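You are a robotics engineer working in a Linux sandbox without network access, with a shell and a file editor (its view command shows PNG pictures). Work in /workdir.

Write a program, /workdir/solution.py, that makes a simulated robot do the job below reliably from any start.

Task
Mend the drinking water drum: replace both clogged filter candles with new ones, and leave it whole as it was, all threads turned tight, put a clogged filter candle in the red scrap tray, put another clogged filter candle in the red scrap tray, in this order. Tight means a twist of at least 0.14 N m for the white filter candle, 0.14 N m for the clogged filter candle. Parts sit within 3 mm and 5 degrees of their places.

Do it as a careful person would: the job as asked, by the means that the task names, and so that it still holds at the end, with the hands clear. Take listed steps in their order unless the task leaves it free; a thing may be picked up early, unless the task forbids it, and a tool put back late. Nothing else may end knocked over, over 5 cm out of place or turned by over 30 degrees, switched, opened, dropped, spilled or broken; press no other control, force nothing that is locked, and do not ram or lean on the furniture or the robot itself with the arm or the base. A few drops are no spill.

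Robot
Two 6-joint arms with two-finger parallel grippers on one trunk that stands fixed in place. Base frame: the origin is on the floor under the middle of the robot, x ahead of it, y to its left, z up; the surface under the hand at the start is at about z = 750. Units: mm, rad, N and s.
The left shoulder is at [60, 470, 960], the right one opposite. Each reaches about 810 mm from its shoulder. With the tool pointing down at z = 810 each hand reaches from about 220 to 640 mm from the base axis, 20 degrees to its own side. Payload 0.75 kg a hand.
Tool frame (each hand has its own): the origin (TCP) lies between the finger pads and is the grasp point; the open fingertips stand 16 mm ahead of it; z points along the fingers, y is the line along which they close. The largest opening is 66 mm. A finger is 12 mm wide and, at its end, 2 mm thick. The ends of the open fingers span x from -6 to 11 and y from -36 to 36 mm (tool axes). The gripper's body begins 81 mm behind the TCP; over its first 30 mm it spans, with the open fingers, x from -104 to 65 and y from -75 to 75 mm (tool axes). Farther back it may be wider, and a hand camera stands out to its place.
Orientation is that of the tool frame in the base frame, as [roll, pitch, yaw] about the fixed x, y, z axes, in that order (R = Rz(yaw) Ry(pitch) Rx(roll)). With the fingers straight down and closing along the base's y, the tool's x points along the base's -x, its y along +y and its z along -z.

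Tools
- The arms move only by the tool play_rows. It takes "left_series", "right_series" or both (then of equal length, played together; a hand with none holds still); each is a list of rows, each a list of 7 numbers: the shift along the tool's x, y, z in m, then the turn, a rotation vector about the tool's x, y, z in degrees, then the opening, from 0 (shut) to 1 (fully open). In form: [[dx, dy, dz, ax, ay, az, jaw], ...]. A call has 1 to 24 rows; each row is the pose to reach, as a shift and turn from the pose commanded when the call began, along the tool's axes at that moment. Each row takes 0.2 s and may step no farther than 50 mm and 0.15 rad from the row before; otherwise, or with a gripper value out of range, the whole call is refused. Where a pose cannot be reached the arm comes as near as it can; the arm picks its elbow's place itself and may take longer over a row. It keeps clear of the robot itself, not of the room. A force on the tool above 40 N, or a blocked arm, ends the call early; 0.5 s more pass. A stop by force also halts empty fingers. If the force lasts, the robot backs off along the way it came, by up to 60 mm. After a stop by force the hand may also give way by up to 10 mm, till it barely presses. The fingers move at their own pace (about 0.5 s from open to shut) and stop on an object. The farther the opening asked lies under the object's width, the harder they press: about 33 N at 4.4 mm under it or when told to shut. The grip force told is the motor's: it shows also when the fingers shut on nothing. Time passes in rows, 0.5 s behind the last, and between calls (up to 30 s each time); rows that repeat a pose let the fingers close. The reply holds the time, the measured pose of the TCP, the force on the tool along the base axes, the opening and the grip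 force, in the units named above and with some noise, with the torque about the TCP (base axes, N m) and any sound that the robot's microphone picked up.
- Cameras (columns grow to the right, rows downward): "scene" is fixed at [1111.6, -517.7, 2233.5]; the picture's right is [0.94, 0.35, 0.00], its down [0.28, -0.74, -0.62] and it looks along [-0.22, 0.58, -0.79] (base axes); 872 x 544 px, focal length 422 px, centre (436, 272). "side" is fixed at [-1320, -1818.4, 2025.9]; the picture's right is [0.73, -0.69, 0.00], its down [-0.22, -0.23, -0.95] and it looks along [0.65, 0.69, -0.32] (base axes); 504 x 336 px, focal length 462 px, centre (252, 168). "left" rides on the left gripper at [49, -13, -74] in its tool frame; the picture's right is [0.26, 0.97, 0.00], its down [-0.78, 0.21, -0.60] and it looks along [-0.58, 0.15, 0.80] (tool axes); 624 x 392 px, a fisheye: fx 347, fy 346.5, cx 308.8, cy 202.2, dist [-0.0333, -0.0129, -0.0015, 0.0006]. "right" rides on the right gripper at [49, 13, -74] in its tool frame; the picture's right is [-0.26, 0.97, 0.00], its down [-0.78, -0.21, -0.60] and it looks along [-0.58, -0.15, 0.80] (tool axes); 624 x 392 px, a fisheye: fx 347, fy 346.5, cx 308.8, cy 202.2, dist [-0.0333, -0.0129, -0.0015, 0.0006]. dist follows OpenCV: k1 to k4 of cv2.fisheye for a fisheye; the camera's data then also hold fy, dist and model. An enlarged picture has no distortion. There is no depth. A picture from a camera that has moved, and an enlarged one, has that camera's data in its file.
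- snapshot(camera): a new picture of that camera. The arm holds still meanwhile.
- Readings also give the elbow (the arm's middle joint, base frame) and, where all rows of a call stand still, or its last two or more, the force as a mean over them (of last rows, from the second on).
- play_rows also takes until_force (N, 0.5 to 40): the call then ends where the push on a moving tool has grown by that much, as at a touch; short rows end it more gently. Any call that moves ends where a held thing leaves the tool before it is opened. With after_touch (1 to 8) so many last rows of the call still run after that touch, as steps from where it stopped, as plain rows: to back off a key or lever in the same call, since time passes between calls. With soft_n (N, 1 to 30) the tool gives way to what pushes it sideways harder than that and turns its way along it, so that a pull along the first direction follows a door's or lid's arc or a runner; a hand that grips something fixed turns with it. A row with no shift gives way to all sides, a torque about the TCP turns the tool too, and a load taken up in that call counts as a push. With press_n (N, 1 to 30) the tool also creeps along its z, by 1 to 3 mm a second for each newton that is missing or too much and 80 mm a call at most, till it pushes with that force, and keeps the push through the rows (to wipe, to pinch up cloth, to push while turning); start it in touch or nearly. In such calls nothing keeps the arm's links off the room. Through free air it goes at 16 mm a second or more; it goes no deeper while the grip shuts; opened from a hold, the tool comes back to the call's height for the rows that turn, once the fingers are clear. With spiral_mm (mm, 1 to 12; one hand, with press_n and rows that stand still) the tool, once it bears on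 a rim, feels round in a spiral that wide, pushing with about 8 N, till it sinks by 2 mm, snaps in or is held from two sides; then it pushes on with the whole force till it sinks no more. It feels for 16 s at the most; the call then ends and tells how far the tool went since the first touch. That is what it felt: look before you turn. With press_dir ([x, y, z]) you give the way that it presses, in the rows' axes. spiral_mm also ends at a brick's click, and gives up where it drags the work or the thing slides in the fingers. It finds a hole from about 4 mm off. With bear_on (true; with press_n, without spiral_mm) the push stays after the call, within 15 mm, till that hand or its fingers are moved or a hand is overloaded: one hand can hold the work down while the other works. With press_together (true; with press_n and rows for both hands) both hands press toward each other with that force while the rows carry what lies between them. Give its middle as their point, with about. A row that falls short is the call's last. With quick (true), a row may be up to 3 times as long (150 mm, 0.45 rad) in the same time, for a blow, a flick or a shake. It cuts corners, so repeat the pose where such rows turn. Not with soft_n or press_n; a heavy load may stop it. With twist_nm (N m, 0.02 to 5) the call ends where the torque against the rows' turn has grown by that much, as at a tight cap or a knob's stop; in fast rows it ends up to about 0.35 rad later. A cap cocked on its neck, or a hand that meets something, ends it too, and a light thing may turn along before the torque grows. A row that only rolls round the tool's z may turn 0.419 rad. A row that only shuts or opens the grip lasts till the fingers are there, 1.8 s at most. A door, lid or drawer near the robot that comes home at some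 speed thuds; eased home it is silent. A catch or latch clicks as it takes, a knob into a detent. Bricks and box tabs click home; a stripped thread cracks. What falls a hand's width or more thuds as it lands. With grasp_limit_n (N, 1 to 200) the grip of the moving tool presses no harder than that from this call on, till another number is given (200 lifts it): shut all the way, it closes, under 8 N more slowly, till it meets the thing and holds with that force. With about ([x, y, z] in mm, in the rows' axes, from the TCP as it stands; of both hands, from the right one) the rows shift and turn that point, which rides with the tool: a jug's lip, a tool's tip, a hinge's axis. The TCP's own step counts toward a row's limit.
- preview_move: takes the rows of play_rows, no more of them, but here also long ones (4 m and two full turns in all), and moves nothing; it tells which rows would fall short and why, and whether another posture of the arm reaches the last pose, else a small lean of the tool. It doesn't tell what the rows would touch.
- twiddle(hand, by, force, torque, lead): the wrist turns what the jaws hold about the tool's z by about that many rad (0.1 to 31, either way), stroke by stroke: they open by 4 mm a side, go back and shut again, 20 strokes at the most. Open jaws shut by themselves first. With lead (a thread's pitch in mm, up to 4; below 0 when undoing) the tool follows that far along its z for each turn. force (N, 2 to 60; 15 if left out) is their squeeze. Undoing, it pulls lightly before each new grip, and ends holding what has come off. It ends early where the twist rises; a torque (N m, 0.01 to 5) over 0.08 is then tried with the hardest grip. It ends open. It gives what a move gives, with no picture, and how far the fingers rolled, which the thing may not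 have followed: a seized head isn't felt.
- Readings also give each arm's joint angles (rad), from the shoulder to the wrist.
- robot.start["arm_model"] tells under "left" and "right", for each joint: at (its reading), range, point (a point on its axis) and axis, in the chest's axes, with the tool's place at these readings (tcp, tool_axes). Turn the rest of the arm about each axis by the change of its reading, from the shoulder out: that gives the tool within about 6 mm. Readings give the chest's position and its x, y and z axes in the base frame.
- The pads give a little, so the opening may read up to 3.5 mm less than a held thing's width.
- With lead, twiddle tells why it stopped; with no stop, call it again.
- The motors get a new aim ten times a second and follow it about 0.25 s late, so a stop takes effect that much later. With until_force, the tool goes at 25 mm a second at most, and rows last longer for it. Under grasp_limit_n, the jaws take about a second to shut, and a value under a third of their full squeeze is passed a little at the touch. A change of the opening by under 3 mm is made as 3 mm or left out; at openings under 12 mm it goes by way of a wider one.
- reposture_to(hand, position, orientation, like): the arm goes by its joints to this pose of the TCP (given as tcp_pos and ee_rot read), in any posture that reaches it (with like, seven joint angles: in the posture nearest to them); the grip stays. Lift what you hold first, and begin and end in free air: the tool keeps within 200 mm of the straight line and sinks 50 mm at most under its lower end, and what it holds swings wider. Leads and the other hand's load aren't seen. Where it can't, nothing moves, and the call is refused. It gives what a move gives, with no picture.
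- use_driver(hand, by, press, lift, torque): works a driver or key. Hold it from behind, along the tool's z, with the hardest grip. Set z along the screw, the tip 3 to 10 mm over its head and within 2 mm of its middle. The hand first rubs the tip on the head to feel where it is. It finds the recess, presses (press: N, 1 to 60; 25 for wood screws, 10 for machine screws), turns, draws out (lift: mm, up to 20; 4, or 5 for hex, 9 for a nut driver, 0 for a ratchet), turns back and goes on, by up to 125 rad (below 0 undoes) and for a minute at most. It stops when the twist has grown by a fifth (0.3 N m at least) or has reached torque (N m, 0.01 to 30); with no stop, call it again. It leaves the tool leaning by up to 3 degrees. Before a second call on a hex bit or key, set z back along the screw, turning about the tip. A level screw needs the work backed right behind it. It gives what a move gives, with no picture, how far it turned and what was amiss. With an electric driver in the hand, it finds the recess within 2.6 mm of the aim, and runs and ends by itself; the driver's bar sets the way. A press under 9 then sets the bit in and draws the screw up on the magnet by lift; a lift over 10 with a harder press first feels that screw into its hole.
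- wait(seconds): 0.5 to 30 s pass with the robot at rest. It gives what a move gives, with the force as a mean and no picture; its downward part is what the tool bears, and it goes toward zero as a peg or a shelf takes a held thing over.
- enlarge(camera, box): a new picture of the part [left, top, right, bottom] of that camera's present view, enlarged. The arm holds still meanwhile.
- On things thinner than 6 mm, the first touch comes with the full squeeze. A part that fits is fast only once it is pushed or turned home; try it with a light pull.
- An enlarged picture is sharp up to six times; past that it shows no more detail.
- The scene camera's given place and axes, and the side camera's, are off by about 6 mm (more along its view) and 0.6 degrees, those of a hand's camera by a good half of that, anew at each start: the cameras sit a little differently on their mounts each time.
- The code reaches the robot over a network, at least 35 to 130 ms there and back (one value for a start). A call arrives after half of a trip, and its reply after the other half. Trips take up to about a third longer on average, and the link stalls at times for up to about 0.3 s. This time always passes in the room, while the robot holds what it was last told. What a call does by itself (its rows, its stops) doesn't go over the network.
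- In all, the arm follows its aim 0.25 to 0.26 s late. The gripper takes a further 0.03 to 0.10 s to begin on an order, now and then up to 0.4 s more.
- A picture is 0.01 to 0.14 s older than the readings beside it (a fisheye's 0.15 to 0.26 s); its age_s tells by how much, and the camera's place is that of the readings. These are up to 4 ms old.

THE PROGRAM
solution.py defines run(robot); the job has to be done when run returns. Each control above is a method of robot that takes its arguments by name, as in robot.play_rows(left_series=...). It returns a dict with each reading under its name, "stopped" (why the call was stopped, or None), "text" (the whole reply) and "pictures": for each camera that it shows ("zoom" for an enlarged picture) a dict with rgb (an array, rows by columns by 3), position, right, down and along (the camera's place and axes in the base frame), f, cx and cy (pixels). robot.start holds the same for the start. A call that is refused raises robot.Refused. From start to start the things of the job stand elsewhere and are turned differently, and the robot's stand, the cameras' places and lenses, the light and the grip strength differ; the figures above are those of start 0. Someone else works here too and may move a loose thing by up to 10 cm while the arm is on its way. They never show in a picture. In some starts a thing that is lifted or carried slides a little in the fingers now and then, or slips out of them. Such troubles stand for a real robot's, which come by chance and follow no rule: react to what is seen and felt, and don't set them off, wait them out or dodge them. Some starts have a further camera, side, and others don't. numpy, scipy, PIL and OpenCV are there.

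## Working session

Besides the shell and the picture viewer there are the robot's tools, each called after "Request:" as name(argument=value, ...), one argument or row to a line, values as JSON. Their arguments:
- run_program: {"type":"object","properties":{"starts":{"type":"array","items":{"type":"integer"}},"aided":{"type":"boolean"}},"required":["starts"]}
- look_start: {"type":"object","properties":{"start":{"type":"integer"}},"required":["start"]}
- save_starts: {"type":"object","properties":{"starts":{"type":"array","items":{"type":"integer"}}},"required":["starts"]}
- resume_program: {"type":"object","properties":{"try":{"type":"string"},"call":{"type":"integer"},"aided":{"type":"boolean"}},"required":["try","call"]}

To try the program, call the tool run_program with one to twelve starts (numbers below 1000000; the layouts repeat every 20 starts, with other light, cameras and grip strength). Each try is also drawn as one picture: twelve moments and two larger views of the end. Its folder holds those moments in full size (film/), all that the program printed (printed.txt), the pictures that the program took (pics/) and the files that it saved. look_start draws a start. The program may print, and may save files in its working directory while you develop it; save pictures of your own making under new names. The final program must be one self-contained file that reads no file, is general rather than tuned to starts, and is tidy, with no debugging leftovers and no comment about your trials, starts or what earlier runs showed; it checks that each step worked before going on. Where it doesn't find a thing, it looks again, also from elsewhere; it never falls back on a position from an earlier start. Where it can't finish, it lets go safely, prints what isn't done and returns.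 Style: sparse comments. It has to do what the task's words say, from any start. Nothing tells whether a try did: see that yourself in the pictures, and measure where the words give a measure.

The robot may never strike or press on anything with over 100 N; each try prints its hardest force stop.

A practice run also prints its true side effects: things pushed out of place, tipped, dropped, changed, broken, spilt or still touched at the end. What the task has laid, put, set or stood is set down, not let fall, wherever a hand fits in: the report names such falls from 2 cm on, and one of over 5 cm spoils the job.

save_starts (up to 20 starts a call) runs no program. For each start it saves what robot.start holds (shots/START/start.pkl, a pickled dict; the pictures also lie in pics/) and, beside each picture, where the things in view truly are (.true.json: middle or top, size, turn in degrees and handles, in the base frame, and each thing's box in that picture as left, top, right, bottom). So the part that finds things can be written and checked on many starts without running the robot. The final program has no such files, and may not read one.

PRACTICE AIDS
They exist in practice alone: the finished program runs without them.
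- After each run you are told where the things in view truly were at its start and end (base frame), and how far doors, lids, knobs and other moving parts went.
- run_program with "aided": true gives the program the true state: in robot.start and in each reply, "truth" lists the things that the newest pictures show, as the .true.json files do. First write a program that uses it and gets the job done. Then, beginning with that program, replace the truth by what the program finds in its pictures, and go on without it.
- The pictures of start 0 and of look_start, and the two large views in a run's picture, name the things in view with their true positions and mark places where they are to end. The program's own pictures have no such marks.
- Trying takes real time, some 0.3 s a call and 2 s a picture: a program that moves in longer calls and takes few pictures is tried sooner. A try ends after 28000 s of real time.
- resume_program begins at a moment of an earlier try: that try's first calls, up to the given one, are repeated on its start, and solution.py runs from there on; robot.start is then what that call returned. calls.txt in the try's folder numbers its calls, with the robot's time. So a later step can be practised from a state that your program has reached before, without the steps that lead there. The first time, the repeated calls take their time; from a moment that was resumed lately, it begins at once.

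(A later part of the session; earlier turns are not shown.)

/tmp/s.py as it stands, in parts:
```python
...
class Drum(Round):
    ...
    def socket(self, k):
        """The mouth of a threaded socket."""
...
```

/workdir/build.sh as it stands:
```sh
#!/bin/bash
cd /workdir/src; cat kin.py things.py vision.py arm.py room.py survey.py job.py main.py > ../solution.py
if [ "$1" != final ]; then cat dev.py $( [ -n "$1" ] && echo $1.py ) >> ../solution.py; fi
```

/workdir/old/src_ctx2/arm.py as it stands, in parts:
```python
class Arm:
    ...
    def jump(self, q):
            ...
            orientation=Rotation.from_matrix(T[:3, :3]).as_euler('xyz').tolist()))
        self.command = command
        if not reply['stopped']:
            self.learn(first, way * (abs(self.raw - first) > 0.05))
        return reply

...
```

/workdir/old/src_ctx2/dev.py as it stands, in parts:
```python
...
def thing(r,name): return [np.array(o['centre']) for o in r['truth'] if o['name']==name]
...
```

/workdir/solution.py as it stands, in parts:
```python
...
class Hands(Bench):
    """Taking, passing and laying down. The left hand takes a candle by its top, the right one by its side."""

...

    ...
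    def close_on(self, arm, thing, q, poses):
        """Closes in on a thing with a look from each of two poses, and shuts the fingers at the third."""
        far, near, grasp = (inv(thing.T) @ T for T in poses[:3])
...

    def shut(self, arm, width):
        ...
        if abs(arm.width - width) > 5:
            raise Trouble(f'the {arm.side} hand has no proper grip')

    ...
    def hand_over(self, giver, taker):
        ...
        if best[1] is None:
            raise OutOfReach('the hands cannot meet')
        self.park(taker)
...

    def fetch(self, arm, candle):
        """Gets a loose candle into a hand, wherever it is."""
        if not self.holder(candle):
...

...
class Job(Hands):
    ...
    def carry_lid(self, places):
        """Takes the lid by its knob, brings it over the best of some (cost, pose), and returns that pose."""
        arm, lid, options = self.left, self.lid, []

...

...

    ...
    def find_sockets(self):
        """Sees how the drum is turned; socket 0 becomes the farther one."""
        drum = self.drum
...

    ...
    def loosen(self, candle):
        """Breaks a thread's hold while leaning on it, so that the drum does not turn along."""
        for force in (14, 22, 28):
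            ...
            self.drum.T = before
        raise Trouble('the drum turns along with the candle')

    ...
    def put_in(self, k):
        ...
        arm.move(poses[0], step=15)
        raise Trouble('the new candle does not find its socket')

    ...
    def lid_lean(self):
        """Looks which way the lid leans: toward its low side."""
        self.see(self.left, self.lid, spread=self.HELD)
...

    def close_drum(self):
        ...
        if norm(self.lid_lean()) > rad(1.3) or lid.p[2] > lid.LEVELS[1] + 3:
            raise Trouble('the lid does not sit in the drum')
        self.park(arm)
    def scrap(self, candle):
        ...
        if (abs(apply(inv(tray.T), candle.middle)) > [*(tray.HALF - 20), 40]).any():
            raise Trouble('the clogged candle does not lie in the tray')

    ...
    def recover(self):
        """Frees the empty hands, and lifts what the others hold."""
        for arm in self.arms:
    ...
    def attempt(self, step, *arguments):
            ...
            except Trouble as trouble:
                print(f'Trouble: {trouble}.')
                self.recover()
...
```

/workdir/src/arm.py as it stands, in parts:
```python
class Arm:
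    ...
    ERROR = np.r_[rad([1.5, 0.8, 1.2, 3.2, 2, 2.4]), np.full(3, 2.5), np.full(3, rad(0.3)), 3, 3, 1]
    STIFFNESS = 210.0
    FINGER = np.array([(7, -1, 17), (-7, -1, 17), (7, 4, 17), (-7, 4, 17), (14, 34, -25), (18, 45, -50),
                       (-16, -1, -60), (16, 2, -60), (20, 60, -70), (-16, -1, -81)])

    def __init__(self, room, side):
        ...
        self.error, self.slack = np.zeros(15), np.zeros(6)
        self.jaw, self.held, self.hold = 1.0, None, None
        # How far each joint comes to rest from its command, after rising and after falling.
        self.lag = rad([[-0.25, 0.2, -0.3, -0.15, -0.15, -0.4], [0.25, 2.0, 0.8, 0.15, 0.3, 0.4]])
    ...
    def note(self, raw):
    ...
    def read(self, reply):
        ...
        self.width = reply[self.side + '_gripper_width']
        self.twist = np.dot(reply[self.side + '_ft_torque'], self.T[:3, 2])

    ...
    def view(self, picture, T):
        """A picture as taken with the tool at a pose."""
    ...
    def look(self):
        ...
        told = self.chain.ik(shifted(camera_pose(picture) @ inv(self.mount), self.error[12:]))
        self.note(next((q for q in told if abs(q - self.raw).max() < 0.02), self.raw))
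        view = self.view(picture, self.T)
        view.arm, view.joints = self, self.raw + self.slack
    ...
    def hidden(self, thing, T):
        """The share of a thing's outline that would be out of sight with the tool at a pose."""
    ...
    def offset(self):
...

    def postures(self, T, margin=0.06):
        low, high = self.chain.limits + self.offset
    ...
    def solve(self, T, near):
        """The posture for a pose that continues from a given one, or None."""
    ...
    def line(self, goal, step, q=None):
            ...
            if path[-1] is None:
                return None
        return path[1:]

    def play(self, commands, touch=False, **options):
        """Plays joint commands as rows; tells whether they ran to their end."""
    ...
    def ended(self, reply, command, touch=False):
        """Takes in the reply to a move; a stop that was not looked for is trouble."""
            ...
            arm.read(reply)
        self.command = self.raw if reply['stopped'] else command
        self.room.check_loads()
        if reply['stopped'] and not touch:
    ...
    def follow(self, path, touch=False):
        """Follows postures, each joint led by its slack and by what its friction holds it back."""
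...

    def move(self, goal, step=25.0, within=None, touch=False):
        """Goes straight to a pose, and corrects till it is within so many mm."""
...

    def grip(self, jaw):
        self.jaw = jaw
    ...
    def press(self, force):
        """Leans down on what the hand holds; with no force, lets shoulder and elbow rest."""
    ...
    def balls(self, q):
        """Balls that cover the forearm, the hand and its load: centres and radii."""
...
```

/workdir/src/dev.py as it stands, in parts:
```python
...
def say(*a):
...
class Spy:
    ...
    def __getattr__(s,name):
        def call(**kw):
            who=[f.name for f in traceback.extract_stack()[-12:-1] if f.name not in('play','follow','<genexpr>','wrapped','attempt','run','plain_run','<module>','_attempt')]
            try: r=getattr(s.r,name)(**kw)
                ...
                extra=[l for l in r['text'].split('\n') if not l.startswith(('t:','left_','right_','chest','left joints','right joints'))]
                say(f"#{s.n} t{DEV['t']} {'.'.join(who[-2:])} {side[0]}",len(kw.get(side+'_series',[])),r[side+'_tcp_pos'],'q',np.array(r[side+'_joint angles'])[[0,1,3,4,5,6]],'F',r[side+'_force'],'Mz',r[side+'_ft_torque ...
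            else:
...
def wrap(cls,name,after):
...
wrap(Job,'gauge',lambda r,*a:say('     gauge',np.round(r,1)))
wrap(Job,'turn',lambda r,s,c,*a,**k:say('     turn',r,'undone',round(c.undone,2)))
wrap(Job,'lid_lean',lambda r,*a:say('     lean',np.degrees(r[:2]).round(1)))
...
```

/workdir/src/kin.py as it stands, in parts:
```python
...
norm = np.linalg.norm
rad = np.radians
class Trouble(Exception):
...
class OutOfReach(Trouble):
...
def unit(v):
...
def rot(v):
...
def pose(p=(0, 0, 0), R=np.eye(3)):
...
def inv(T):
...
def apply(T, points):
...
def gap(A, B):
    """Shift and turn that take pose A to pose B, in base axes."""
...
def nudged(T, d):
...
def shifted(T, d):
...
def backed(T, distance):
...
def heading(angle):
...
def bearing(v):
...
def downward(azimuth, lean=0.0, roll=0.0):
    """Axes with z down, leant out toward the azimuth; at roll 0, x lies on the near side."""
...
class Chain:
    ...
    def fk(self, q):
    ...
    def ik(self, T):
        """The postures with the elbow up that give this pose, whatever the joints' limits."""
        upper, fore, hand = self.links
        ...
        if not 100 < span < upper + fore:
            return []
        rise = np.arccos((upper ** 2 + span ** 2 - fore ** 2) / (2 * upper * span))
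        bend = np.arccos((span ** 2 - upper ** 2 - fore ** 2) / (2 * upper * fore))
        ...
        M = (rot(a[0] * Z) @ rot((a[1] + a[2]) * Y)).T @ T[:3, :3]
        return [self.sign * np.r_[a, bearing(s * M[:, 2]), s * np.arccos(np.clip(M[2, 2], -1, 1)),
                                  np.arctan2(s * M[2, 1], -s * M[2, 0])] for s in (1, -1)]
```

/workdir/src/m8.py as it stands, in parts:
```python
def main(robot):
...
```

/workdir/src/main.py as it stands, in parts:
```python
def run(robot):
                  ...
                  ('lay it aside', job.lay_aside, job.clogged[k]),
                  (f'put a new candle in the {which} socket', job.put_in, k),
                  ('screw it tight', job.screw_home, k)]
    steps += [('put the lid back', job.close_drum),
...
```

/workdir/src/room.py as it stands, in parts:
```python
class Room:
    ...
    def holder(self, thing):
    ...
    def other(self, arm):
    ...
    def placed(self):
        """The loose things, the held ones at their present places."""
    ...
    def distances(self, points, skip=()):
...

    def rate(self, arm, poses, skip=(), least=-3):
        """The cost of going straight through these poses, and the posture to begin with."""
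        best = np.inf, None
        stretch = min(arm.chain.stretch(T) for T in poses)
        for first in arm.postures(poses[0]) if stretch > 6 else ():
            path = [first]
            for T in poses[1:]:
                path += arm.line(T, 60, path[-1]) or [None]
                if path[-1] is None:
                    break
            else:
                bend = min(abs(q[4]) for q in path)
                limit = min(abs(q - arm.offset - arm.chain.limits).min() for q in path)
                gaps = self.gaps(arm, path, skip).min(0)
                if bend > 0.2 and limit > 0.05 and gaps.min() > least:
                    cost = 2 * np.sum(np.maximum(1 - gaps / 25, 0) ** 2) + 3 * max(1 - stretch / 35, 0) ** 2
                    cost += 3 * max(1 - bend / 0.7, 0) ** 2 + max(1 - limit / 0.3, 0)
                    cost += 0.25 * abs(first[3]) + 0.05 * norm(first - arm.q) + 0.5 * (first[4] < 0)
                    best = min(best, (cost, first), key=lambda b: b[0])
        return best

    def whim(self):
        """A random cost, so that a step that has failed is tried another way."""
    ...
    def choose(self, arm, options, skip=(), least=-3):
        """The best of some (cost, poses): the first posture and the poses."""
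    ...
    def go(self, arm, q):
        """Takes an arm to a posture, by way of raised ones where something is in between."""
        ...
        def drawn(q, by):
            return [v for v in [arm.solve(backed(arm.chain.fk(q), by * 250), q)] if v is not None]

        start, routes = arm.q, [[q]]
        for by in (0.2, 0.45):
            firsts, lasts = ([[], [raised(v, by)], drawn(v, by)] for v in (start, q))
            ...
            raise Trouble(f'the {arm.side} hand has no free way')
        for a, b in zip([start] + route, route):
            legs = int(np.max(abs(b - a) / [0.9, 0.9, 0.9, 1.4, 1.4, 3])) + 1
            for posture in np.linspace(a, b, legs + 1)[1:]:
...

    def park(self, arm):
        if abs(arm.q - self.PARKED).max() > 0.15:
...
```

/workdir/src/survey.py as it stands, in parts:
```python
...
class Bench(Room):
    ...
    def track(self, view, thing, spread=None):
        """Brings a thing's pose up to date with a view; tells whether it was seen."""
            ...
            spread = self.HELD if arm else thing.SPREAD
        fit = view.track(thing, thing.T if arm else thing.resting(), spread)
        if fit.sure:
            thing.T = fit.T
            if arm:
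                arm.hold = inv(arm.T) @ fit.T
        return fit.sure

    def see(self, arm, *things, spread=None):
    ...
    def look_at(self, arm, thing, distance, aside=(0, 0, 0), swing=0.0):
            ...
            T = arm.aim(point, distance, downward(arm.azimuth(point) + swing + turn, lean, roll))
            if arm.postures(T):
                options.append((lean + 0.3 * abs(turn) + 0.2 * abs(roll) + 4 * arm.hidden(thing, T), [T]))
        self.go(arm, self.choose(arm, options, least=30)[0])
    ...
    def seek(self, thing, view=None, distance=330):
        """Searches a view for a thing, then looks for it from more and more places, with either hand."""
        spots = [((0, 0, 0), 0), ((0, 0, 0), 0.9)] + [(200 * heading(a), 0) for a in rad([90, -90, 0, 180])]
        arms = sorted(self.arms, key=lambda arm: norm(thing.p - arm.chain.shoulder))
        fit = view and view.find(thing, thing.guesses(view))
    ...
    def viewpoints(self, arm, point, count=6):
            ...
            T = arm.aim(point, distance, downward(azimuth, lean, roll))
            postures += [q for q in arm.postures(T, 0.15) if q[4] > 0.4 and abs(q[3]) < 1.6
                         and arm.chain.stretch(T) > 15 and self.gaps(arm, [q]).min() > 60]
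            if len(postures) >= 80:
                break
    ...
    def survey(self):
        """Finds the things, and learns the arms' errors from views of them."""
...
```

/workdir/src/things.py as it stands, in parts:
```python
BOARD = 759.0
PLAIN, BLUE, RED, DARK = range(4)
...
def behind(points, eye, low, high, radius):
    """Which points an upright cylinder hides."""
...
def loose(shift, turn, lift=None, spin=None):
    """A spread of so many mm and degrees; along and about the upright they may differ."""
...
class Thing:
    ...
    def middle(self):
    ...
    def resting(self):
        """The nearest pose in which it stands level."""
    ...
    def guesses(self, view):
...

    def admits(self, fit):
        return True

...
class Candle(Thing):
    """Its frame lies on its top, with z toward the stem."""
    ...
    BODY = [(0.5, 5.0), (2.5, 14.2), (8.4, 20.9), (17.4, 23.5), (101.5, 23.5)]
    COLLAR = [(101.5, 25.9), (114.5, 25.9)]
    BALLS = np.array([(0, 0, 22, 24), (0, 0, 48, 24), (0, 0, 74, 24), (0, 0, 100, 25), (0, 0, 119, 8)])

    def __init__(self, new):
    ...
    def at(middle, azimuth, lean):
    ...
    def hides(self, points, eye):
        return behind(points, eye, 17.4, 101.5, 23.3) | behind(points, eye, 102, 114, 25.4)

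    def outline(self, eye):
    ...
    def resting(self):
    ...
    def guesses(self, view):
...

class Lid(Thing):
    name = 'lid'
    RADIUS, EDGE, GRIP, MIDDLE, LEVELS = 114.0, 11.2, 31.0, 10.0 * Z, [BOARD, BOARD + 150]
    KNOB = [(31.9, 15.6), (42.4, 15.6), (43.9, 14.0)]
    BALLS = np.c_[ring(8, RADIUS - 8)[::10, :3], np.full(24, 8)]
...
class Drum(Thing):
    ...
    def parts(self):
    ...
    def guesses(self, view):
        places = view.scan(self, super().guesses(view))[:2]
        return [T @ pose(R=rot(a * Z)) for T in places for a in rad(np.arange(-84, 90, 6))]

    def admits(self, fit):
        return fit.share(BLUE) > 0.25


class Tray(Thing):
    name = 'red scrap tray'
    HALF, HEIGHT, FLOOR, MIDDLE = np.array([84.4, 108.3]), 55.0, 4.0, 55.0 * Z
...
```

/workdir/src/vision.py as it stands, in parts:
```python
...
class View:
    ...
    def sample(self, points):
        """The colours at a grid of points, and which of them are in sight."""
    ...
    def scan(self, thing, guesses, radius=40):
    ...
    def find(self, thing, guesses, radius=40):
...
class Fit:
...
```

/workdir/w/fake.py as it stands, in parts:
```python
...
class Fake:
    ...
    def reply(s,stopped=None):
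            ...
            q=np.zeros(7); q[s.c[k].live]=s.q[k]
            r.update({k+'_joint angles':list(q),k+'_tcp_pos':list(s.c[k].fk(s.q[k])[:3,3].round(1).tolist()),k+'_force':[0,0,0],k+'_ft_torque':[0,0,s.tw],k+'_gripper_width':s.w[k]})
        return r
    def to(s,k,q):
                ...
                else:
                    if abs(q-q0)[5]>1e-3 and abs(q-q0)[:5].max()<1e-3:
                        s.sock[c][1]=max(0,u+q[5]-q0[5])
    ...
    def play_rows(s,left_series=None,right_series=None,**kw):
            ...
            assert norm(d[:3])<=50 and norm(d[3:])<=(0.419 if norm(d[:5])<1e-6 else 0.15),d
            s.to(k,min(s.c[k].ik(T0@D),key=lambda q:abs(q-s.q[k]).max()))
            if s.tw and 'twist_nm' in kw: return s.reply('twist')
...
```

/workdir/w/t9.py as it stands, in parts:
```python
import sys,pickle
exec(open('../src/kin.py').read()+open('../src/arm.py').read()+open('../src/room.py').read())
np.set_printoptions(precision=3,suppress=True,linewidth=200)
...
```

```bash
cd /workdir && cp -r src old/src_ctx3 && python - <<'E'
import re
def sub(f,a,b,n=1):
    s=open(f).read(); assert s.count(a)>=1,(f,a); assert n!=1 or s.count(a)==1,(f,a,s.count(a)); open(f,'w').write(s.replace(a,b))
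def between(f,a,b,new):
    s=open(f).read(); i=s.index(a); j=s.index(b,i) if b else len(s); open(f,'w').write(s[:i]+new+s[j:])
f='src/kin.py'
sub(f,'"""The postures with the elbow up that give this pose, whatever the joints\' limits."""','"""The posture with the elbow up and the wrist bent down that gives a pose, or None."""')
sub(f,'            return []\n','            return None\n')
between(f,'        return [self.sign * np.r_[a, bearing(s',None,'        return self.sign * np.r_[a, bearing(M[:, 2]), np.arccos(np.clip(M[2, 2], -1, 1)), np.arctan2(M[2, 1], -M[2, 0])]\n')

f='src/things.py'
sub(f,'''        return behind(points, eye, 17.4, 101.5, 23.3) | behind(points, eye, 102, 114, 25.4)
''','''        return np.any([behind(points, eye, *core) for core in self.CORES], axis=0)
''')
sub(f,'''    COLLAR = [(101.5, 25.9), (114.5, 25.9)]
''','''    COLLAR = [(101.5, 25.9), (114.5, 25.9)]
    CORES = [(2.7, 9, 14.0), (8.6, 18, 20.7), (17.4, 101.5, 23.3), (102, 114, 25.4)]
''')
between(f,'''    def admits(self, fit):
        colours =''','class Lid','''    def has_colour(self, view, T):
        colours = view.sample(apply(T, np.outer(range(15, 80, 4), Z))[None])[0][0]
        red, _, blue = colours[np.argsort(-colours.sum(1))[:6]].mean(0) + 5
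        return (np.log(red / blue) < 0.45) == self.new

    def admits(self, fit):
        rivals = [t.T for t in fit.view.others if isinstance(t, Candle) and t is not self and not t.lost]
        rivals += [t.T @ T for t in fit.view.others if isinstance(t, Drum) and not t.lost for _, T in t.parts()]
        return (self.has_colour(fit.view, fit.T) and fit.share(BLUE) > 0.3
                and all(norm(apply(T, self.MIDDLE) - apply(fit.T, self.MIDDLE)) > 35 for T in rivals))


''')
sub(f,'''    KNOB = [''','''    SPREAD = loose(4, 1.5, 2, 2)
    KNOB = [''')
between(f,'''        places = view.scan(self, super().guesses(view))[:2]''','class Tray','''        places = view.scan(self, super().guesses(view))[:2]
        alike = all(self.candles) and self.candles[0].new == self.candles[1].new
        return [T @ pose(R=rot(a * Z)) for T in places for a in rad(np.arange(-84, 90 if alike else 276, 6))]

    def admits(self, fit):
        return fit.share(BLUE) > 0.25 and all(candle.has_colour(fit.view, fit.T @ T) for candle, T in self.parts())


''')

f='src/arm.py'
sub(f,'''        self.jaw, self.held, self.hold = 1.0, None, None
''','''        self.jaw, self.held, self.hold, self.anchored = 1.0, None, None, False
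''')
sub(f,'''np.dot(reply[self.side + '_ft_torque'], self.T[:3, 2])''','''np.dot(reply[self.side + '_ft_torque'], self.chain.fk(self.raw)[:3, 2])''')
sub(f,'''        self.note(next((q for q in told if abs(q - self.raw).max() < 0.02), self.raw))
''','''        if told is not None and abs(told - self.raw).max() < 0.02:
            self.note(told)
''')
between(f,'    def postures(self','    def play(','''    def solve(self, T, margin=0.0):
        """The posture for a pose, or None."""
        q = self.chain.ik(T)
        low, high = self.chain.limits + self.offset
        return q if q is not None and (q > low + margin).all() and (q < high - margin).all() else None

    def line(self, goal, step, q=None):
        """Postures along the straight way to a pose, or None."""
        path = [self.q if q is None else q]
        start = self.chain.fk(path[0])
        d = gap(start, goal)
        n = int(max(1, np.ceil(norm(d[:3]) / step), np.ceil(norm(d[3:]) / 0.12)))
        for k in range(1, n + 1):
            path.append(self.solve(nudged(start, d * k / n)))
            if path[-1] is None or abs(path[-1] - path[-2]).max() > 1.2:
                return None
        return path[1:]

''')
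sub(f,'''        self.command = self.raw if reply['stopped'] else command
''','''        self.command = command
        if reply['stopped']:
            self.command, self.anchored = self.raw, False
''')
between(f,'    def move(self','    def grip(','''    def move(self, goal, step=25.0, within=None, touch=False, point=(0, 0, 0)):
        """Goes straight to a pose, and corrects till a point of the tool is within so many mm."""
        for _ in range(6 if within else 1):
            if within and norm(apply(self.T, point) - apply(goal, point)) < within:
                if norm(gap(self.T, goal)[3:]) < 0.015 + within * 0.005:
                    break
            path = self.line(goal, step)
            if path is None:
                raise Trouble(f'the {self.side} hand cannot reach its goal')
            self.follow(path, touch)

    def anchor(self):
        """Rows count from the last command, which a stop leaves unknown: gives a new one in full."""
        command = self.raw - self.lag.mean(0)
        T, like = self.chain.fk(command), np.zeros(7)
        like[self.chain.live] = command
        with contextlib.suppress(self.robot.Refused):
            reply = self.robot.reposture_to(
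                hand=self.side, position=(T[:3, 3] - self.error[12:]).tolist(), like=like.tolist(),
                orientation=Rotation.from_matrix(T[:3, :3]).as_euler('xyz').tolist())
            self.anchored = True
            self.ended(reply, command)

    def sweep(self, q):
        """Goes to a posture by its joints, starting and ending gently."""
        if not self.anchored:
            self.anchor()
        n = int(np.max(abs(q - self.q) / self.PACE)) + 3
        self.follow(self.q + np.outer(np.sin(np.linspace(0, np.pi / 2, n + 1)[1:]) ** 2, q - self.q))

''')
sub(f,'''    STIFFNESS = 210.0
''','''    STIFFNESS = 210.0
    PACE = np.array([0.06, 0.06, 0.06, 0.1, 0.1, 0.1])
''')

f='src/room.py'
between(f,'    def rate(self','    def whim(','''    def rate(self, arm, poses, skip=(), least=-3):
        """The cost of going straight through these poses, and the posture to begin with."""
        stretch, first = min(arm.chain.stretch(T) for T in poses), arm.solve(poses[0])
        path = [first]
        for T in poses[1:]:
            if path[-1] is not None:
                path += arm.line(T, 60, path[-1]) or [None]
        if stretch < 6 or path[-1] is None:
            return np.inf, None
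        bend = min(q[4] for q in path)
        limit = min(abs(q - arm.offset - arm.chain.limits).min() for q in path)
        gaps = self.gaps(arm, path, skip).min(0)
        if bend < 0.2 or limit < 0.05 or gaps.min() < least:
            return np.inf, None
        cost = 2 * np.sum(np.maximum(1 - gaps / 25, 0) ** 2) + 3 * max(1 - stretch / 40, 0) ** 2
        cost += 3 * max(1 - bend / 0.7, 0) ** 2 + max(1 - limit / 0.3, 0)
        return cost + 0.25 * abs(first[3]) + 0.05 * norm(first - arm.q), first

''')
sub(f,'''            return [v for v in [arm.solve(backed(arm.chain.fk(q), by * 250), q)] if v is not None]
''','''            return (arm.line(backed(arm.chain.fk(q), by * 250), 200, q) or [])[-1:]
''')
sub(f,'for by in (0.2, 0.45):','for by in (0.12, 0.25, 0.45):')
between(f,'        for a, b in zip([start] + route, route):\n            legs','    def park(','''        for posture in route:
            if abs(posture - arm.q).max() > 0.008:
                arm.sweep(posture)

''')

f='src/survey.py'
sub(f,'''        fit = view.track(thing, thing.T if arm else thing.resting(), spread)
        if fit.sure:
''','''        fit = view.track(thing, thing.T if arm else thing.resting(), spread)
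        if arm and not fit.sure:
            slides = itertools.product(range(-24, 25, 8), range(-24, 25, 8), rad(range(-30, 31, 10)))
            fit = view.find(thing, [arm.T @ pose((x, 0, z), rot(a * Y)) @ arm.hold for x, z, a in slides], 0) or fit
        if fit.sure:
''')
sub(f,'            if arm.postures(T):\n','            if arm.solve(T) is not None:\n')
sub(f,'''then looks for it from more and more places, with either hand."""''','''then looks for it from more and more places, with either empty hand."""''')
sub(f,'''        arms = sorted(self.arms, key=''','''        arms = sorted((arm for arm in self.arms if not arm.held), key=''')
sub(f,'''            postures += [q for q in arm.postures(T, 0.15) if q[4] > 0.4 and abs(q[3]) < 1.6
                         and arm.chain.stretch(T) > 15 and self.gaps(arm, [q]).min() > 60]
''','''            q = arm.solve(T, 0.15)
            if q is not None and q[4] > 0.4 and abs(q[3]) < 1.6 and arm.chain.stretch(T) > 15:
                postures += [q] * int(self.gaps(arm, [q]).min() > 60)
''')
E
cat > src/job.py <<'E'


class Hands(Bench):
    """Taking, passing and laying down. The left hand takes a candle by its top, the right one by its side."""

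    AJAR = 0.87
    TOP = pose(23 * Z)
    SIDES = [(cost, pose(68 * Z, rot(rad(slant) * Y))) for cost, slant in ((0, 72), (0.3, 84), (0.8, 60))]

    @staticmethod
    def approach(grasp, far=75, near=45):
        return [backed(grasp, far), backed(grasp, near), grasp]

    def close_on(self, arm, thing, q, poses):
        """Closes in on a thing with a look from each of two poses, and shuts the fingers at the third."""
        far, near, grasp = (inv(thing.T) @ T for T in poses[:3])
        if arm.jaw < 1:
            arm.grip(1.0)
        self.go(arm, q)
        self.see(arm, thing)
        if norm(gap(arm.T, thing.T @ far)[:3]) > 12:
            arm.move(thing.T @ far)
        for _ in range(3):
            if norm(gap(arm.T, thing.T @ near)[:3]) < 4.5:
                break
            arm.move(thing.T @ near, step=15, within=3)
            self.see(arm, thing)
        arm.move(thing.T @ grasp, step=10, within=1.5)
        arm.grip(0.0)
        if abs(arm.width - thing.GRIP) > 5:
            raise Trouble(f'the {arm.side} hand has no proper grip')

    def hold(self, arm, thing):
        if isinstance(thing, Candle):
            toward = thing.T[:3, :2].T @ (arm.T[:3, 0] + arm.T[:3, 2])
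            thing.T = thing.T @ pose(R=rot(bearing(toward) * Z))
        arm.held, arm.hold = thing, inv(arm.T) @ thing.T

    def release(self, arm, jaws=(AJAR,), distance=70):
        """Opens the fingers, by stages if need be, and draws them back."""
        arm.press(0)
        self.placed()
        arm.held = None
        for jaw in jaws:
            arm.grip(max(jaw, arm.jaw))
        ways = (backed(arm.T, d) for d in np.linspace(distance, 42, 3))
        clear = [T for T in ways if arm.chain.stretch(T) > 3 and arm.line(T, 25)]
        if clear:
            arm.move(clear[0], step=10)

    def lower(self, arm, place, within=2.5):
        arm.move(shifted(place @ inv(arm.hold), 14 * Z), step=15, within=within)
        arm.move(shifted(place @ inv(arm.hold), -4 * Z), step=4, touch=True)

    def pick_up(self, arm, candle, cramped=False):
        """Takes a candle by its side; where it is cramped, also off its middle and with a finger wedged in."""
        grips, options = self.SIDES, []
        if cramped:
            grips = [(0, pose((0, y, depth), rot(rad(slant) * Y)) @ pose(-3 * Z))
                     for y, depth, slant in itertools.product((-8, 0, 8), (45, 68), (60, 75, 90, 105))]
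        for spin, (cost, grip) in itertools.product(rad(np.arange(0, 360, 8)), grips):
            grasp = candle.T @ pose(R=rot(spin * Z)) @ grip
            if abs(grasp[2, 1]) < 0.55 and grasp[2, 2] < 0.1:
                options.append((cost + 3 * abs(grasp[2, 1]), self.approach(grasp) + [shifted(grasp, 60 * Z)]))
        plan = self.choose(arm, options, [candle], -9 if cramped else -3)
        self.park(self.other(arm))
        self.close_on(arm, candle, *plan)
        self.hold(arm, candle)
        arm.move(shifted(arm.T, 60 * Z), step=10)

    def hand_over(self, giver, taker):
        candle, best = giver.held, (np.inf, None, None)
        grips = [(0, self.TOP)] if taker is self.left else self.SIDES[2:]
        self.track(giver.look(), candle)
        places = itertools.product((110, 150, 200), (15, 55), (170, 210, 250, 290), (30, 45), (-60, -85))
        for z, x, y, lean, azimuth in places:
            T = Candle.at(apply(self.board, (x, y, z)), rad(azimuth), rad(lean))
            offered, cost = T @ inv(giver.hold), z / 80 + self.whim()
            if cost < best[0]:
                extra, q = self.rate(giver, [offered, backed(offered, 70)], [taker])
                cost += extra
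            if cost < best[0]:
                cost += min(c + self.rate(taker, self.approach(T @ grip), [giver])[0] for c, grip in grips)
                best = min(best, (cost, q, offered), key=lambda b: b[0])
        if best[1] is None:
            raise OutOfReach('the hands cannot meet')
        self.park(taker)
        self.go(giver, best[1])
        giver.press(0)
        self.track(giver.look(), candle)
        options = [(cost, self.approach(candle.T @ grip)) for cost, grip in grips]
        self.close_on(taker, candle, *self.choose(taker, options, [giver]))
        self.placed()
        self.hold(taker, candle)
        giver.held = None
        self.release(giver)
        self.park(giver)

    def fetch(self, arm, candle):
        """Gets a loose candle into a hand, wherever it is."""
        if candle.lost:
            self.seek(candle)
        for cramped, picker in itertools.product((False, True), (self.right, self.left)):
            if not self.holder(candle):
                with contextlib.suppress(OutOfReach):
                    self.pick_up(picker, candle, cramped)
        if not self.holder(candle):
            raise OutOfReach(f'neither hand can take the {candle.name}')
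        if self.left.held and self.left.hold[2, 2] < 0.8:
            self.lay(self.left, self.lane())
            self.pick_up(self.right, candle)
        if arm.held is not candle:
            self.hand_over(self.other(arm), arm)

    def lane(self):
        """Places for a lying candle between tray and drum, with their costs; the first leaves room for a second."""
        taken = any(isinstance(t, Candle) and not t.new and not self.holder(t) for t in self.things)
        places = []
        for x, y, turn in itertools.product(range(-5, 151, 15), range(150, 321, 15), (0, -0.35, -0.7, 0.35)):
            p = apply(self.board, (x, y, 25))
            cost = norm((x - 80, y - 190)) / 50 if taken else norm((x - 70, y - 300)) / 25 + max(245 - y, 0) / 6
            places.append((cost + abs(turn), Candle.at(p, self.right.azimuth(p) + turn, np.pi / 2)))
        return places

    def lay(self, arm, places, tray=None):
        """Lays the held candle at the best of some (cost, pose), on the board or in a tray."""
        candle, options = arm.held, []
        self.track(arm.look(), candle)
        for (cost, place), spin in itertools.product(places, (0, -0.25, 0.25)):
            if np.min(self.distances(apply(place, candle.BALLS[:, :3])) - candle.BALLS[:, 3]) > 8:
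                T = place @ pose(R=rot(spin * Z)) @ inv(arm.hold)
                options.append((cost + 2 * abs(spin), [shifted(T, 85 * Z), T, backed(T, 70)]))
        q, poses = self.choose(arm, options)
        place = poses[1] @ arm.hold
        self.go(arm, q)
        self.track(arm.look(), candle)
        if tray:
            place = inv(tray.resting()) @ place
            self.see(arm, tray)
            place = tray.resting() @ place
        self.lower(arm, place)
        self.release(arm, (0.78, 0.78, self.AJAR if tray else 1.0))
        candle.T = place
        self.see(arm, candle)


class Job(Hands):
    ROLL, TIGHT = 2.95, 0.39
    TURNED = loose(5, 0.5, 1.5, 6)

    def __init__(self, robot):
        super().__init__(robot)
        self.closed, self.home = None, None

    def carry_lid(self, places):
        """Takes the lid by its knob, brings it over the best of some (cost, pose), and returns that pose."""
        arm, lid, options = self.left, self.lid, []

        def high(T, grip):
            return shifted(T, (BOARD + self.drum.HEIGHT + 25 - T[2, 3]) * Z) @ grip

        if arm.held:
            self.placed()
            grips = [(0, inv(arm.hold))]
        else:
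            lid.T, grips = lid.resting(), []
            knob = apply(lid.T, 37 * Z)
            for lean, swing in itertools.product((16, 24, 32, 40), (0, -0.25, 0.25)):
                grasp = backed(pose(knob, downward(arm.azimuth(knob) + swing, rad(lean))), 9)
                grips.append((abs(lean - 24) / 20 + abs(swing), inv(lid.T) @ grasp))
        for (cost, place), (extra, grip) in itertools.product(places, grips):
            taking = [] if arm.held else self.approach(lid.T @ grip, 75, 35)
            options.append((cost + extra, taking + [high(lid.T, grip), high(place, grip), place @ grip]))
        q, poses = self.choose(arm, options, [lid])
        place = poses[-1] @ (arm.hold if arm.held else inv(poses[2]) @ lid.T)
        if not arm.held:
            self.close_on(arm, lid, q, poses)
            self.hold(arm, lid)
        arm.move(high(lid.T, inv(arm.hold)), step=15)
        self.see(arm, lid)
        arm.move(high(place, inv(arm.hold)))
        self.see(arm, lid)
        return place

    def open_drum(self):
        arm, lid = self.left, self.lid
        if lid.lost:
            self.seek(lid)
        if arm.held or lid.p[2] > BOARD + 75:
            if self.home is None and not arm.held:
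                self.drum.T = pose((*lid.middle[:2], BOARD), self.drum.T[:3, :3])
            places = []
            for x, y in itertools.product(range(30, 391, 20), range(230, 671, 20)):
                place = pose(apply(self.board, (x, y, 0)), lid.resting()[:3, :3])
                column = np.vstack([apply(place, lid.BALLS[:, :3] + z * Z) for z in (0, 40, 150)])
                away = norm(place[:3, 3] - self.drum.p)
                if 248 < away < 300 and self.distances(column, [lid]).min() > 28:
                    places.append((away / 30 + 3 * (y < 450), place))
            place = self.carry_lid(places)
            self.lower(arm, place)
            self.release(arm)
            lid.T = place
            self.see(arm, lid)

    def find_sockets(self):
        """Sees how the drum is turned; socket 0 becomes the farther one."""
        drum = self.drum
        self.seek(drum, distance=260)
        if drum.T[:3, 0] @ (drum.p - self.left.chain.shoulder) > 0:
            drum.T = drum.T @ pose(R=rot(np.pi * Z))
        self.closed = inv(drum.resting()) @ pose((*drum.resting()[:2, 3], self.lid.LEVELS[1]), self.lid.resting()[:3, :3])
        self.home = drum.resting()[:3, 3]

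    def find_drum(self):
        """Seeks the drum anew; where someone has moved it, that is its place from now on."""
        if self.left.held:
            self.hand_over(self.left, self.right)
        before = self.drum.resting()
        self.seek(self.drum, distance=260)
        self.home = self.home + gap(before, self.drum.resting())[:3]

    def slide(self, shift):
        """Slides the drum over the board by one of its candles."""
        arm, drum, options = self.left, self.drum, []
        if arm.held:
            self.hand_over(arm, self.right)
        for (candle, seat), lean in itertools.product(drum.parts(), rad([0, 12, 24])):
            p = apply(drum.T @ seat, self.TOP[:3, 3])
            grasp = pose(p, downward(arm.azimuth(p), lean))
            options.append((3 * lean + 20 * (candle.undone > 1), self.approach(grasp) + [shifted(grasp, shift)]))
        self.close_on(arm, drum, *self.choose(arm, options))
        arm.move(shifted(arm.T, shift), step=4, within=2.5)
        drum.T = shifted(drum.T, shift)
        self.release(arm)
        self.see(arm, drum, spread=self.TURNED)

    def bring_near(self, k):
        """Keeps the drum as near to its place as the reach for a socket allows."""
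        arm, drum = self.left, self.drum
        if drum.lost:
            self.find_drum()
        above, back = shifted(drum.resting() @ drum.seat(k) @ self.TOP, 45 * Z), self.home - drum.resting()[:3, 3]
        lack = 18 - arm.chain.stretch(shifted(above, back))
        shift = back - 1.05 * lack * (lack > 8) * heading(arm.azimuth(above[:3, 3]))
        if arm.chain.stretch(above) < 9 or norm(shift) > 22:
            self.slide(shift if lack > 8 or norm(shift) > 22 else -10 * heading(arm.azimuth(above[:3, 3])))

    def way_in(self, k, grip, heights, rolls):
        """Plans the way down to a socket by two heights, leaning about the candle's tip where the arm is short."""
        arm, drum, options = self.left, self.drum, []
        drum.T = drum.resting()
        tip = apply(drum.T @ drum.seat(k), Candle.LENGTH * Z)

        def tool(height, roll, lean=0.0):
            axes = downward(arm.azimuth(tip), lean, -roll - arm.offset[5])
            return backed(pose(tip + height * Z, axes), Candle.LENGTH) @ grip

        for roll in rolls:
            cost = sum(4 * arm.hidden(drum, tool(height, roll)) for height in heights)
            options += [(cost + 2 * lean, [tool(heights[0], roll, lean), tool(heights[1], roll), tool(0, roll)])
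                        for lean in rad([0, 6, 12, 18, 24])]
        return self.choose(arm, options)

    def grip_socket(self, k, way):
        """Sees to it that the hand grips a socket's candle, with room for the wrist to roll one way."""
        arm, height = self.left, 80
        if arm.jaw == 0:
            if way * arm.raw[5] < self.ROLL - 0.4:
                return
            self.release(arm, distance=46)
            arm.roll(-way * self.ROLL)
            height = 44
        self.bring_near(k)
        self.close_on(arm, self.drum, *self.way_in(k, self.TOP, (height, 44), [-way * self.ROLL]))

    def turn(self, k, angle, force=0, **options):
        """Unscrews a socket's candle by an angle, stroke by stroke; tells whether no twist stopped it."""
        arm, candle = self.left, self.drum.candles[k]
        way, goal = np.sign(angle), candle.undone + angle
        while way * (goal - candle.undone) > 0.08:
            self.grip_socket(k, way)
            if force:
                arm.press(force)
            before = arm.raw[5]
            ran = arm.roll(np.clip(arm.command[5] + goal - candle.undone, -self.ROLL, self.ROLL), touch=True, **options)
            candle.undone += arm.raw[5] - before
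            if not ran or abs(arm.raw[5] - arm.command[5]) > 0.06:
                return False
        return True

    def loosen(self, k):
        """Breaks a thread's hold while leaning on it, so that the drum does not turn along."""
        arm, drum = self.left, self.drum
        self.grip_socket(k, 1)
        for force in (14, 22, 28):
            before, roll, undone = drum.T, arm.command[5], drum.candles[k].undone
            self.turn(k, 0.22, force, step=0.06)
            self.see(arm, drum, spread=self.TURNED)
            if abs(gap(before, drum.T)[5]) < 0.1:
                return self.turn(k, 1.3, force, step=0.15)
            arm.roll(roll, step=0.06, touch=True)
            drum.T, drum.candles[k].undone = before, undone
        raise Trouble('the drum turns along with the candle')

    def detach(self, k):
        candle = self.drum.candles[k]
        candle.T, candle.lost = self.drum.T @ self.drum.seat(k), False
        self.drum.candles[k] = None
        self.things.append(candle)

    def attach(self, k, candle):
        self.left.held, self.drum.candles[k] = None, candle
        self.things.remove(candle)

    def gauge(self, k, candle):
        """How far a candle's tip is beside and above its seat."""
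        tip = apply(inv(self.drum.T @ self.drum.seat(k)) @ candle.T, candle.LENGTH * Z)
        return norm(tip[:2]), candle.LENGTH - tip[2]

    def take_out(self, k):
        arm, drum, candle = self.left, self.drum, self.drum.candles[k]
        if not candle:
            return
        if candle.undone < 1 or candle.new:
            self.loosen(k)
        if not self.turn(k, max(candle.THREAD + 3.3 - candle.undone, 5)):
            raise Trouble(f'the {candle.name} does not turn')
        self.detach(k)
        self.hold(arm, candle)
        arm.move(shifted(arm.T, 15 * Z), step=5, within=3)
        if not self.track(arm.look(), drum) or norm(gap(drum.T, drum.resting()) * [0, 0, 1, 120, 120, 0]) > 5:
            arm.move(shifted(arm.T, -15 * Z), step=5, touch=True)
            self.attach(k, candle)
            raise Trouble(f'the {candle.name} is not free of its thread')
        arm.move(self.way_in(k, inv(arm.hold), (155, 22), [arm.raw[5]])[1][0], step=15)

    def lay_aside(self, candle):
        self.fetch(self.right, candle)
        self.lay(self.right, self.lane())

    def put_in(self, k):
        """Stands a new candle in a socket."""
        arm, drum, candle = self.left, self.drum, self.new[k]
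        self.bring_near(k)
        self.fetch(arm, candle)
        self.see(arm, candle)
        q, poses = self.way_in(k, inv(arm.hold), (155, 22), np.linspace(-1, 2.6, 10))
        above, hover = (inv(drum.T) @ T @ arm.hold for T in poses[:2])
        self.go(arm, q)
        self.see(arm, drum, candle)
        arm.move(drum.T @ above @ inv(arm.hold), within=8)
        for _ in range(6):
            for within in (2.5, 1.0, 1.0, 1.0):
                arm.move(drum.T @ hover @ inv(arm.hold), 12, within, point=apply(arm.hold, candle.LENGTH * Z))
                self.see(arm, drum, candle)
                if self.gauge(k, candle)[0] < 1.4:
                    break
            arm.move(shifted(drum.T @ hover @ inv(arm.hold), -19 * Z), step=4, touch=True)
            self.see(arm, drum, candle)
            beside, rise = self.gauge(k, candle)
            if beside < 3 and rise < 8.4:
                askew = norm(apply(arm.hold, candle.LENGTH * Z)[:2]) > 4
                self.attach(k, candle)
                candle.undone = candle.THREAD
                return askew and self.release(arm)
        arm.move(poses[0], step=15)
        raise Trouble('the new candle does not find its socket')

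    def snug(self, k):
        """Turns a candle on in small steps; tells whether the twist has come up to tight."""
        arm, drum, first, twists = self.left, self.drum, self.drum.T, [0]
        while drum.candles[k].undone > -4:
            self.grip_socket(k, -1)
            arm.press(14)
            for _ in range(10):
                step = 0.035 if twists[-1] < 0.2 else 0.01 * (twists[-1] < self.TIGHT)
                arm.roll(arm.command[5] - step)
                drum.candles[k].undone -= step
                twists.append(-arm.twist)
                if min(twists[-2:]) > self.TIGHT:
                    return True
            self.see(arm, drum, spread=self.TURNED)
            if gap(first, drum.T)[5] < -0.12:
                if np.median(twists[-5:]) < self.TIGHT - 0.08:
                    raise Trouble('the drum turns along with the candle')
                return True
        return False

    def fit(self, k):
        """Puts a new candle in and screws it tight; one that does not go home comes out again."""
        arm, drum, candle = self.left, self.drum, self.new[k]
        if candle not in drum.candles:
            self.put_in(k)
        if candle.undone > 1:
            self.turn(k, 0.9 - candle.undone, 6, twist_nm=0.2)
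        tight = self.snug(k)
        arm.roll(arm.raw[5])
        self.release(arm)
        self.see(arm, drum, spread=self.TURNED)
        self.detach(k)
        home = self.gauge(k, candle)[1] < 3.5 if self.track(arm.look(), candle) else candle.undone < 3
        self.attach(k, candle)
        if not (tight and home):
            self.take_out(k)
            raise Trouble('the new candle does not come tight on its seat')
        candle.undone = 0.0

    def lid_lean(self):
        """Looks which way the lid leans: toward its low side."""
        self.see(self.left, self.lid, spread=self.HELD)
        return self.lid.T[:3, 2] * (1, 1, 0)

    def close_drum(self):
        arm, lid, drum = self.left, self.lid, self.drum
        self.open_drum()
        self.find_drum()
        if norm(self.home - drum.resting()[:3, 3]) > 25:
            self.slide(self.home - drum.resting()[:3, 3])
        place = self.carry_lid([(0, drum.resting() @ self.closed)])
        for _ in range(6):
            self.lower(arm, place, within=0.8)
            lean = self.lid_lean()
            if norm(lean) < rad(1.2):
                break
            place = shifted(place, 1.8 * unit(lean))
        if norm(lean) < rad(3) and lid.p[2] < lid.LEVELS[1] + 6:
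            self.release(arm)
        if arm.held or norm(self.lid_lean()) > rad(1.3) or lid.p[2] > lid.LEVELS[1] + 3:
            raise Trouble('the lid does not sit in the drum')
        self.park(arm)

    def in_tray(self, candle):
        inside = abs(apply(inv(self.tray.resting()), candle.middle)) < [*(self.tray.HALF - 15), 48]
        return inside.all() and not self.holder(candle)

    def scrap(self, candle):
        tray = self.tray
        self.seek(tray, distance=260)
        if candle.lost:
            self.seek(candle)
        if not self.in_tray(candle):
            self.fetch(self.right, candle)
            spots = itertools.product((-4, 4), (-51, -43, -35, 0, 35, 43, 51), (0, np.pi), (0, -0.2, 0.2))
            self.lay(self.right, [(abs(abs(y) - 43) / 12 + abs(turn),
                                   tray.resting() @ Candle.at((x, y, tray.FLOOR + 25), end + turn, np.pi / 2))
                                  for x, y, end, turn in spots], tray)
        if not self.in_tray(candle):
            raise Trouble('the clogged candle does not lie in the tray')

    def clear(self):
        for arm in self.arms:
            self.park(arm)

    def recover(self):
        """Frees the empty hands, and lifts what the others hold."""
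        for arm in self.arms:
            with contextlib.suppress(Trouble):
                if arm.held:
                    arm.move(shifted(arm.T, 15 * Z), step=8)
                elif arm.jaw == 0 or self.gaps(arm, [arm.q]).min() < 15:
                    self.release(arm)

    def attempt(self, step, *arguments):
        for self.failures in range(5):
            try:
                step(*arguments)
                return True
            except Trouble as trouble:
                print(f'Trouble: {trouble}.')
                self.recover()
        return False

    def let_go(self):
        for arm in self.arms:
            if arm.held is self.lid:
                self.attempt(self.open_drum)
            elif arm.held:
                self.attempt(self.lay_aside, arm.held)
        for arm in self.arms:
            with contextlib.suppress(Trouble):
                if arm.held:
                    centres, radii = arm.balls(arm.q)
                    arm.move(shifted(arm.T, (BOARD - np.min(centres[:, 2] - radii)) * Z), step=5, touch=True)
                    self.release(arm)
        self.attempt(self.clear)
E
python - <<'E'
def sub(f,a,b):
    s=open(f).read(); assert s.count(a)==1,(f,a,s.count(a)); open(f,'w').write(s.replace(a,b))
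sub('/workdir/src/main.py','''                  (f'put a new candle in the {which} socket', job.put_in, k),
                  ('screw it tight', job.screw_home, k)]''','''                  (f'screw a new candle tight into the {which} socket', job.fit, k)]''')
f='/workdir/src/dev.py'
sub(f,"wrap(Job,'turn',lambda r,s,c,*a,**k:say('     turn',r,'undone',round(c.undone,2)))","wrap(Job,'turn',lambda r,s,c,*a,**k:say('     turn',r,'undone',round(s.drum.candles[c].undone,2)))\nwrap(Job,'snug',lambda r,s,c:say('     snug',r,'undone',round(s.drum.candles[c].undone,2)))")
sub(f,"'Mz',r[side+'_ft_torque'][2]","'tw',round(float(np.dot(r[side+'_ft_torque'],Rotation.from_euler('xyz',r[side+'_ee_rot']).as_matrix()[:,2])),2)")
sub(f,"not in('play','follow',","not in('play','follow','sweep',")
f='/workdir/w/fake.py'
sub(f,"min(s.c[k].ik(T0@D),key=lambda q:abs(q-s.q[k]).max())","s.c[k].ik(T0@D)")
sub(f,"k+'_force':[0,0,0]","k+'_ee_rot':Rotation.from_matrix(s.c[k].fk(s.q[k])[:3,:3]).as_euler('xyz'),k+'_force':[0,0,0]")
sub(f,"if abs(q-q0)[5]>1e-3 and abs(q-q0)[:5].max()<1e-3:","if abs(q-q0)[:5].max()<1e-4:")
E
./build.sh && cd w && (time python fake.py 0) 2>&1 | tail -12; grep -c . fake_0.txt; grep "^==\|!!\|FAKE" fake_0.txt | head -40
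```

```text
Trouble: the drum cannot be found.
Trouble: the drum cannot be found.
Done.
0 t 1000 calls 607 {'new0': [0, 0], 'new1': [1, 0]} {'lid': [0.0, -0.0, 210.0], 'clogged0': [4.0, -43.0, 25.0], 'clogged1': [4.0, 43.0, 25.0]}

real	1m11.256s
user	1m10.953s
sys	0m1.392s
874
== wrapped [] try 0 t0
== open_drum [] try 0 t114.8
== find_sockets [] try 0 t136.2
!! TROUBLE the drum cannot be found ['find_sockets', 'seek']
== find_sockets [] try 1 t190.8
!! TROUBLE the drum cannot be found ['find_sockets', 'seek']
== find_sockets [] try 2 t247.8
== take_out [0] try 0 t318.4
== lay_aside ['clogged0'] try 0 t404.8
== fit [0] try 0 t454.4
== take_out [1] try 0 t615.2
== lay_aside ['clogged1'] try 0 t696.2
== fit [1] try 0 t743.2
== close_drum [] try 0 t898.4
== scrap ['clogged1'] try 0 t928.6
== scrap ['clogged0'] try 0 t961.0
== clear [] try 0 t995.4
```

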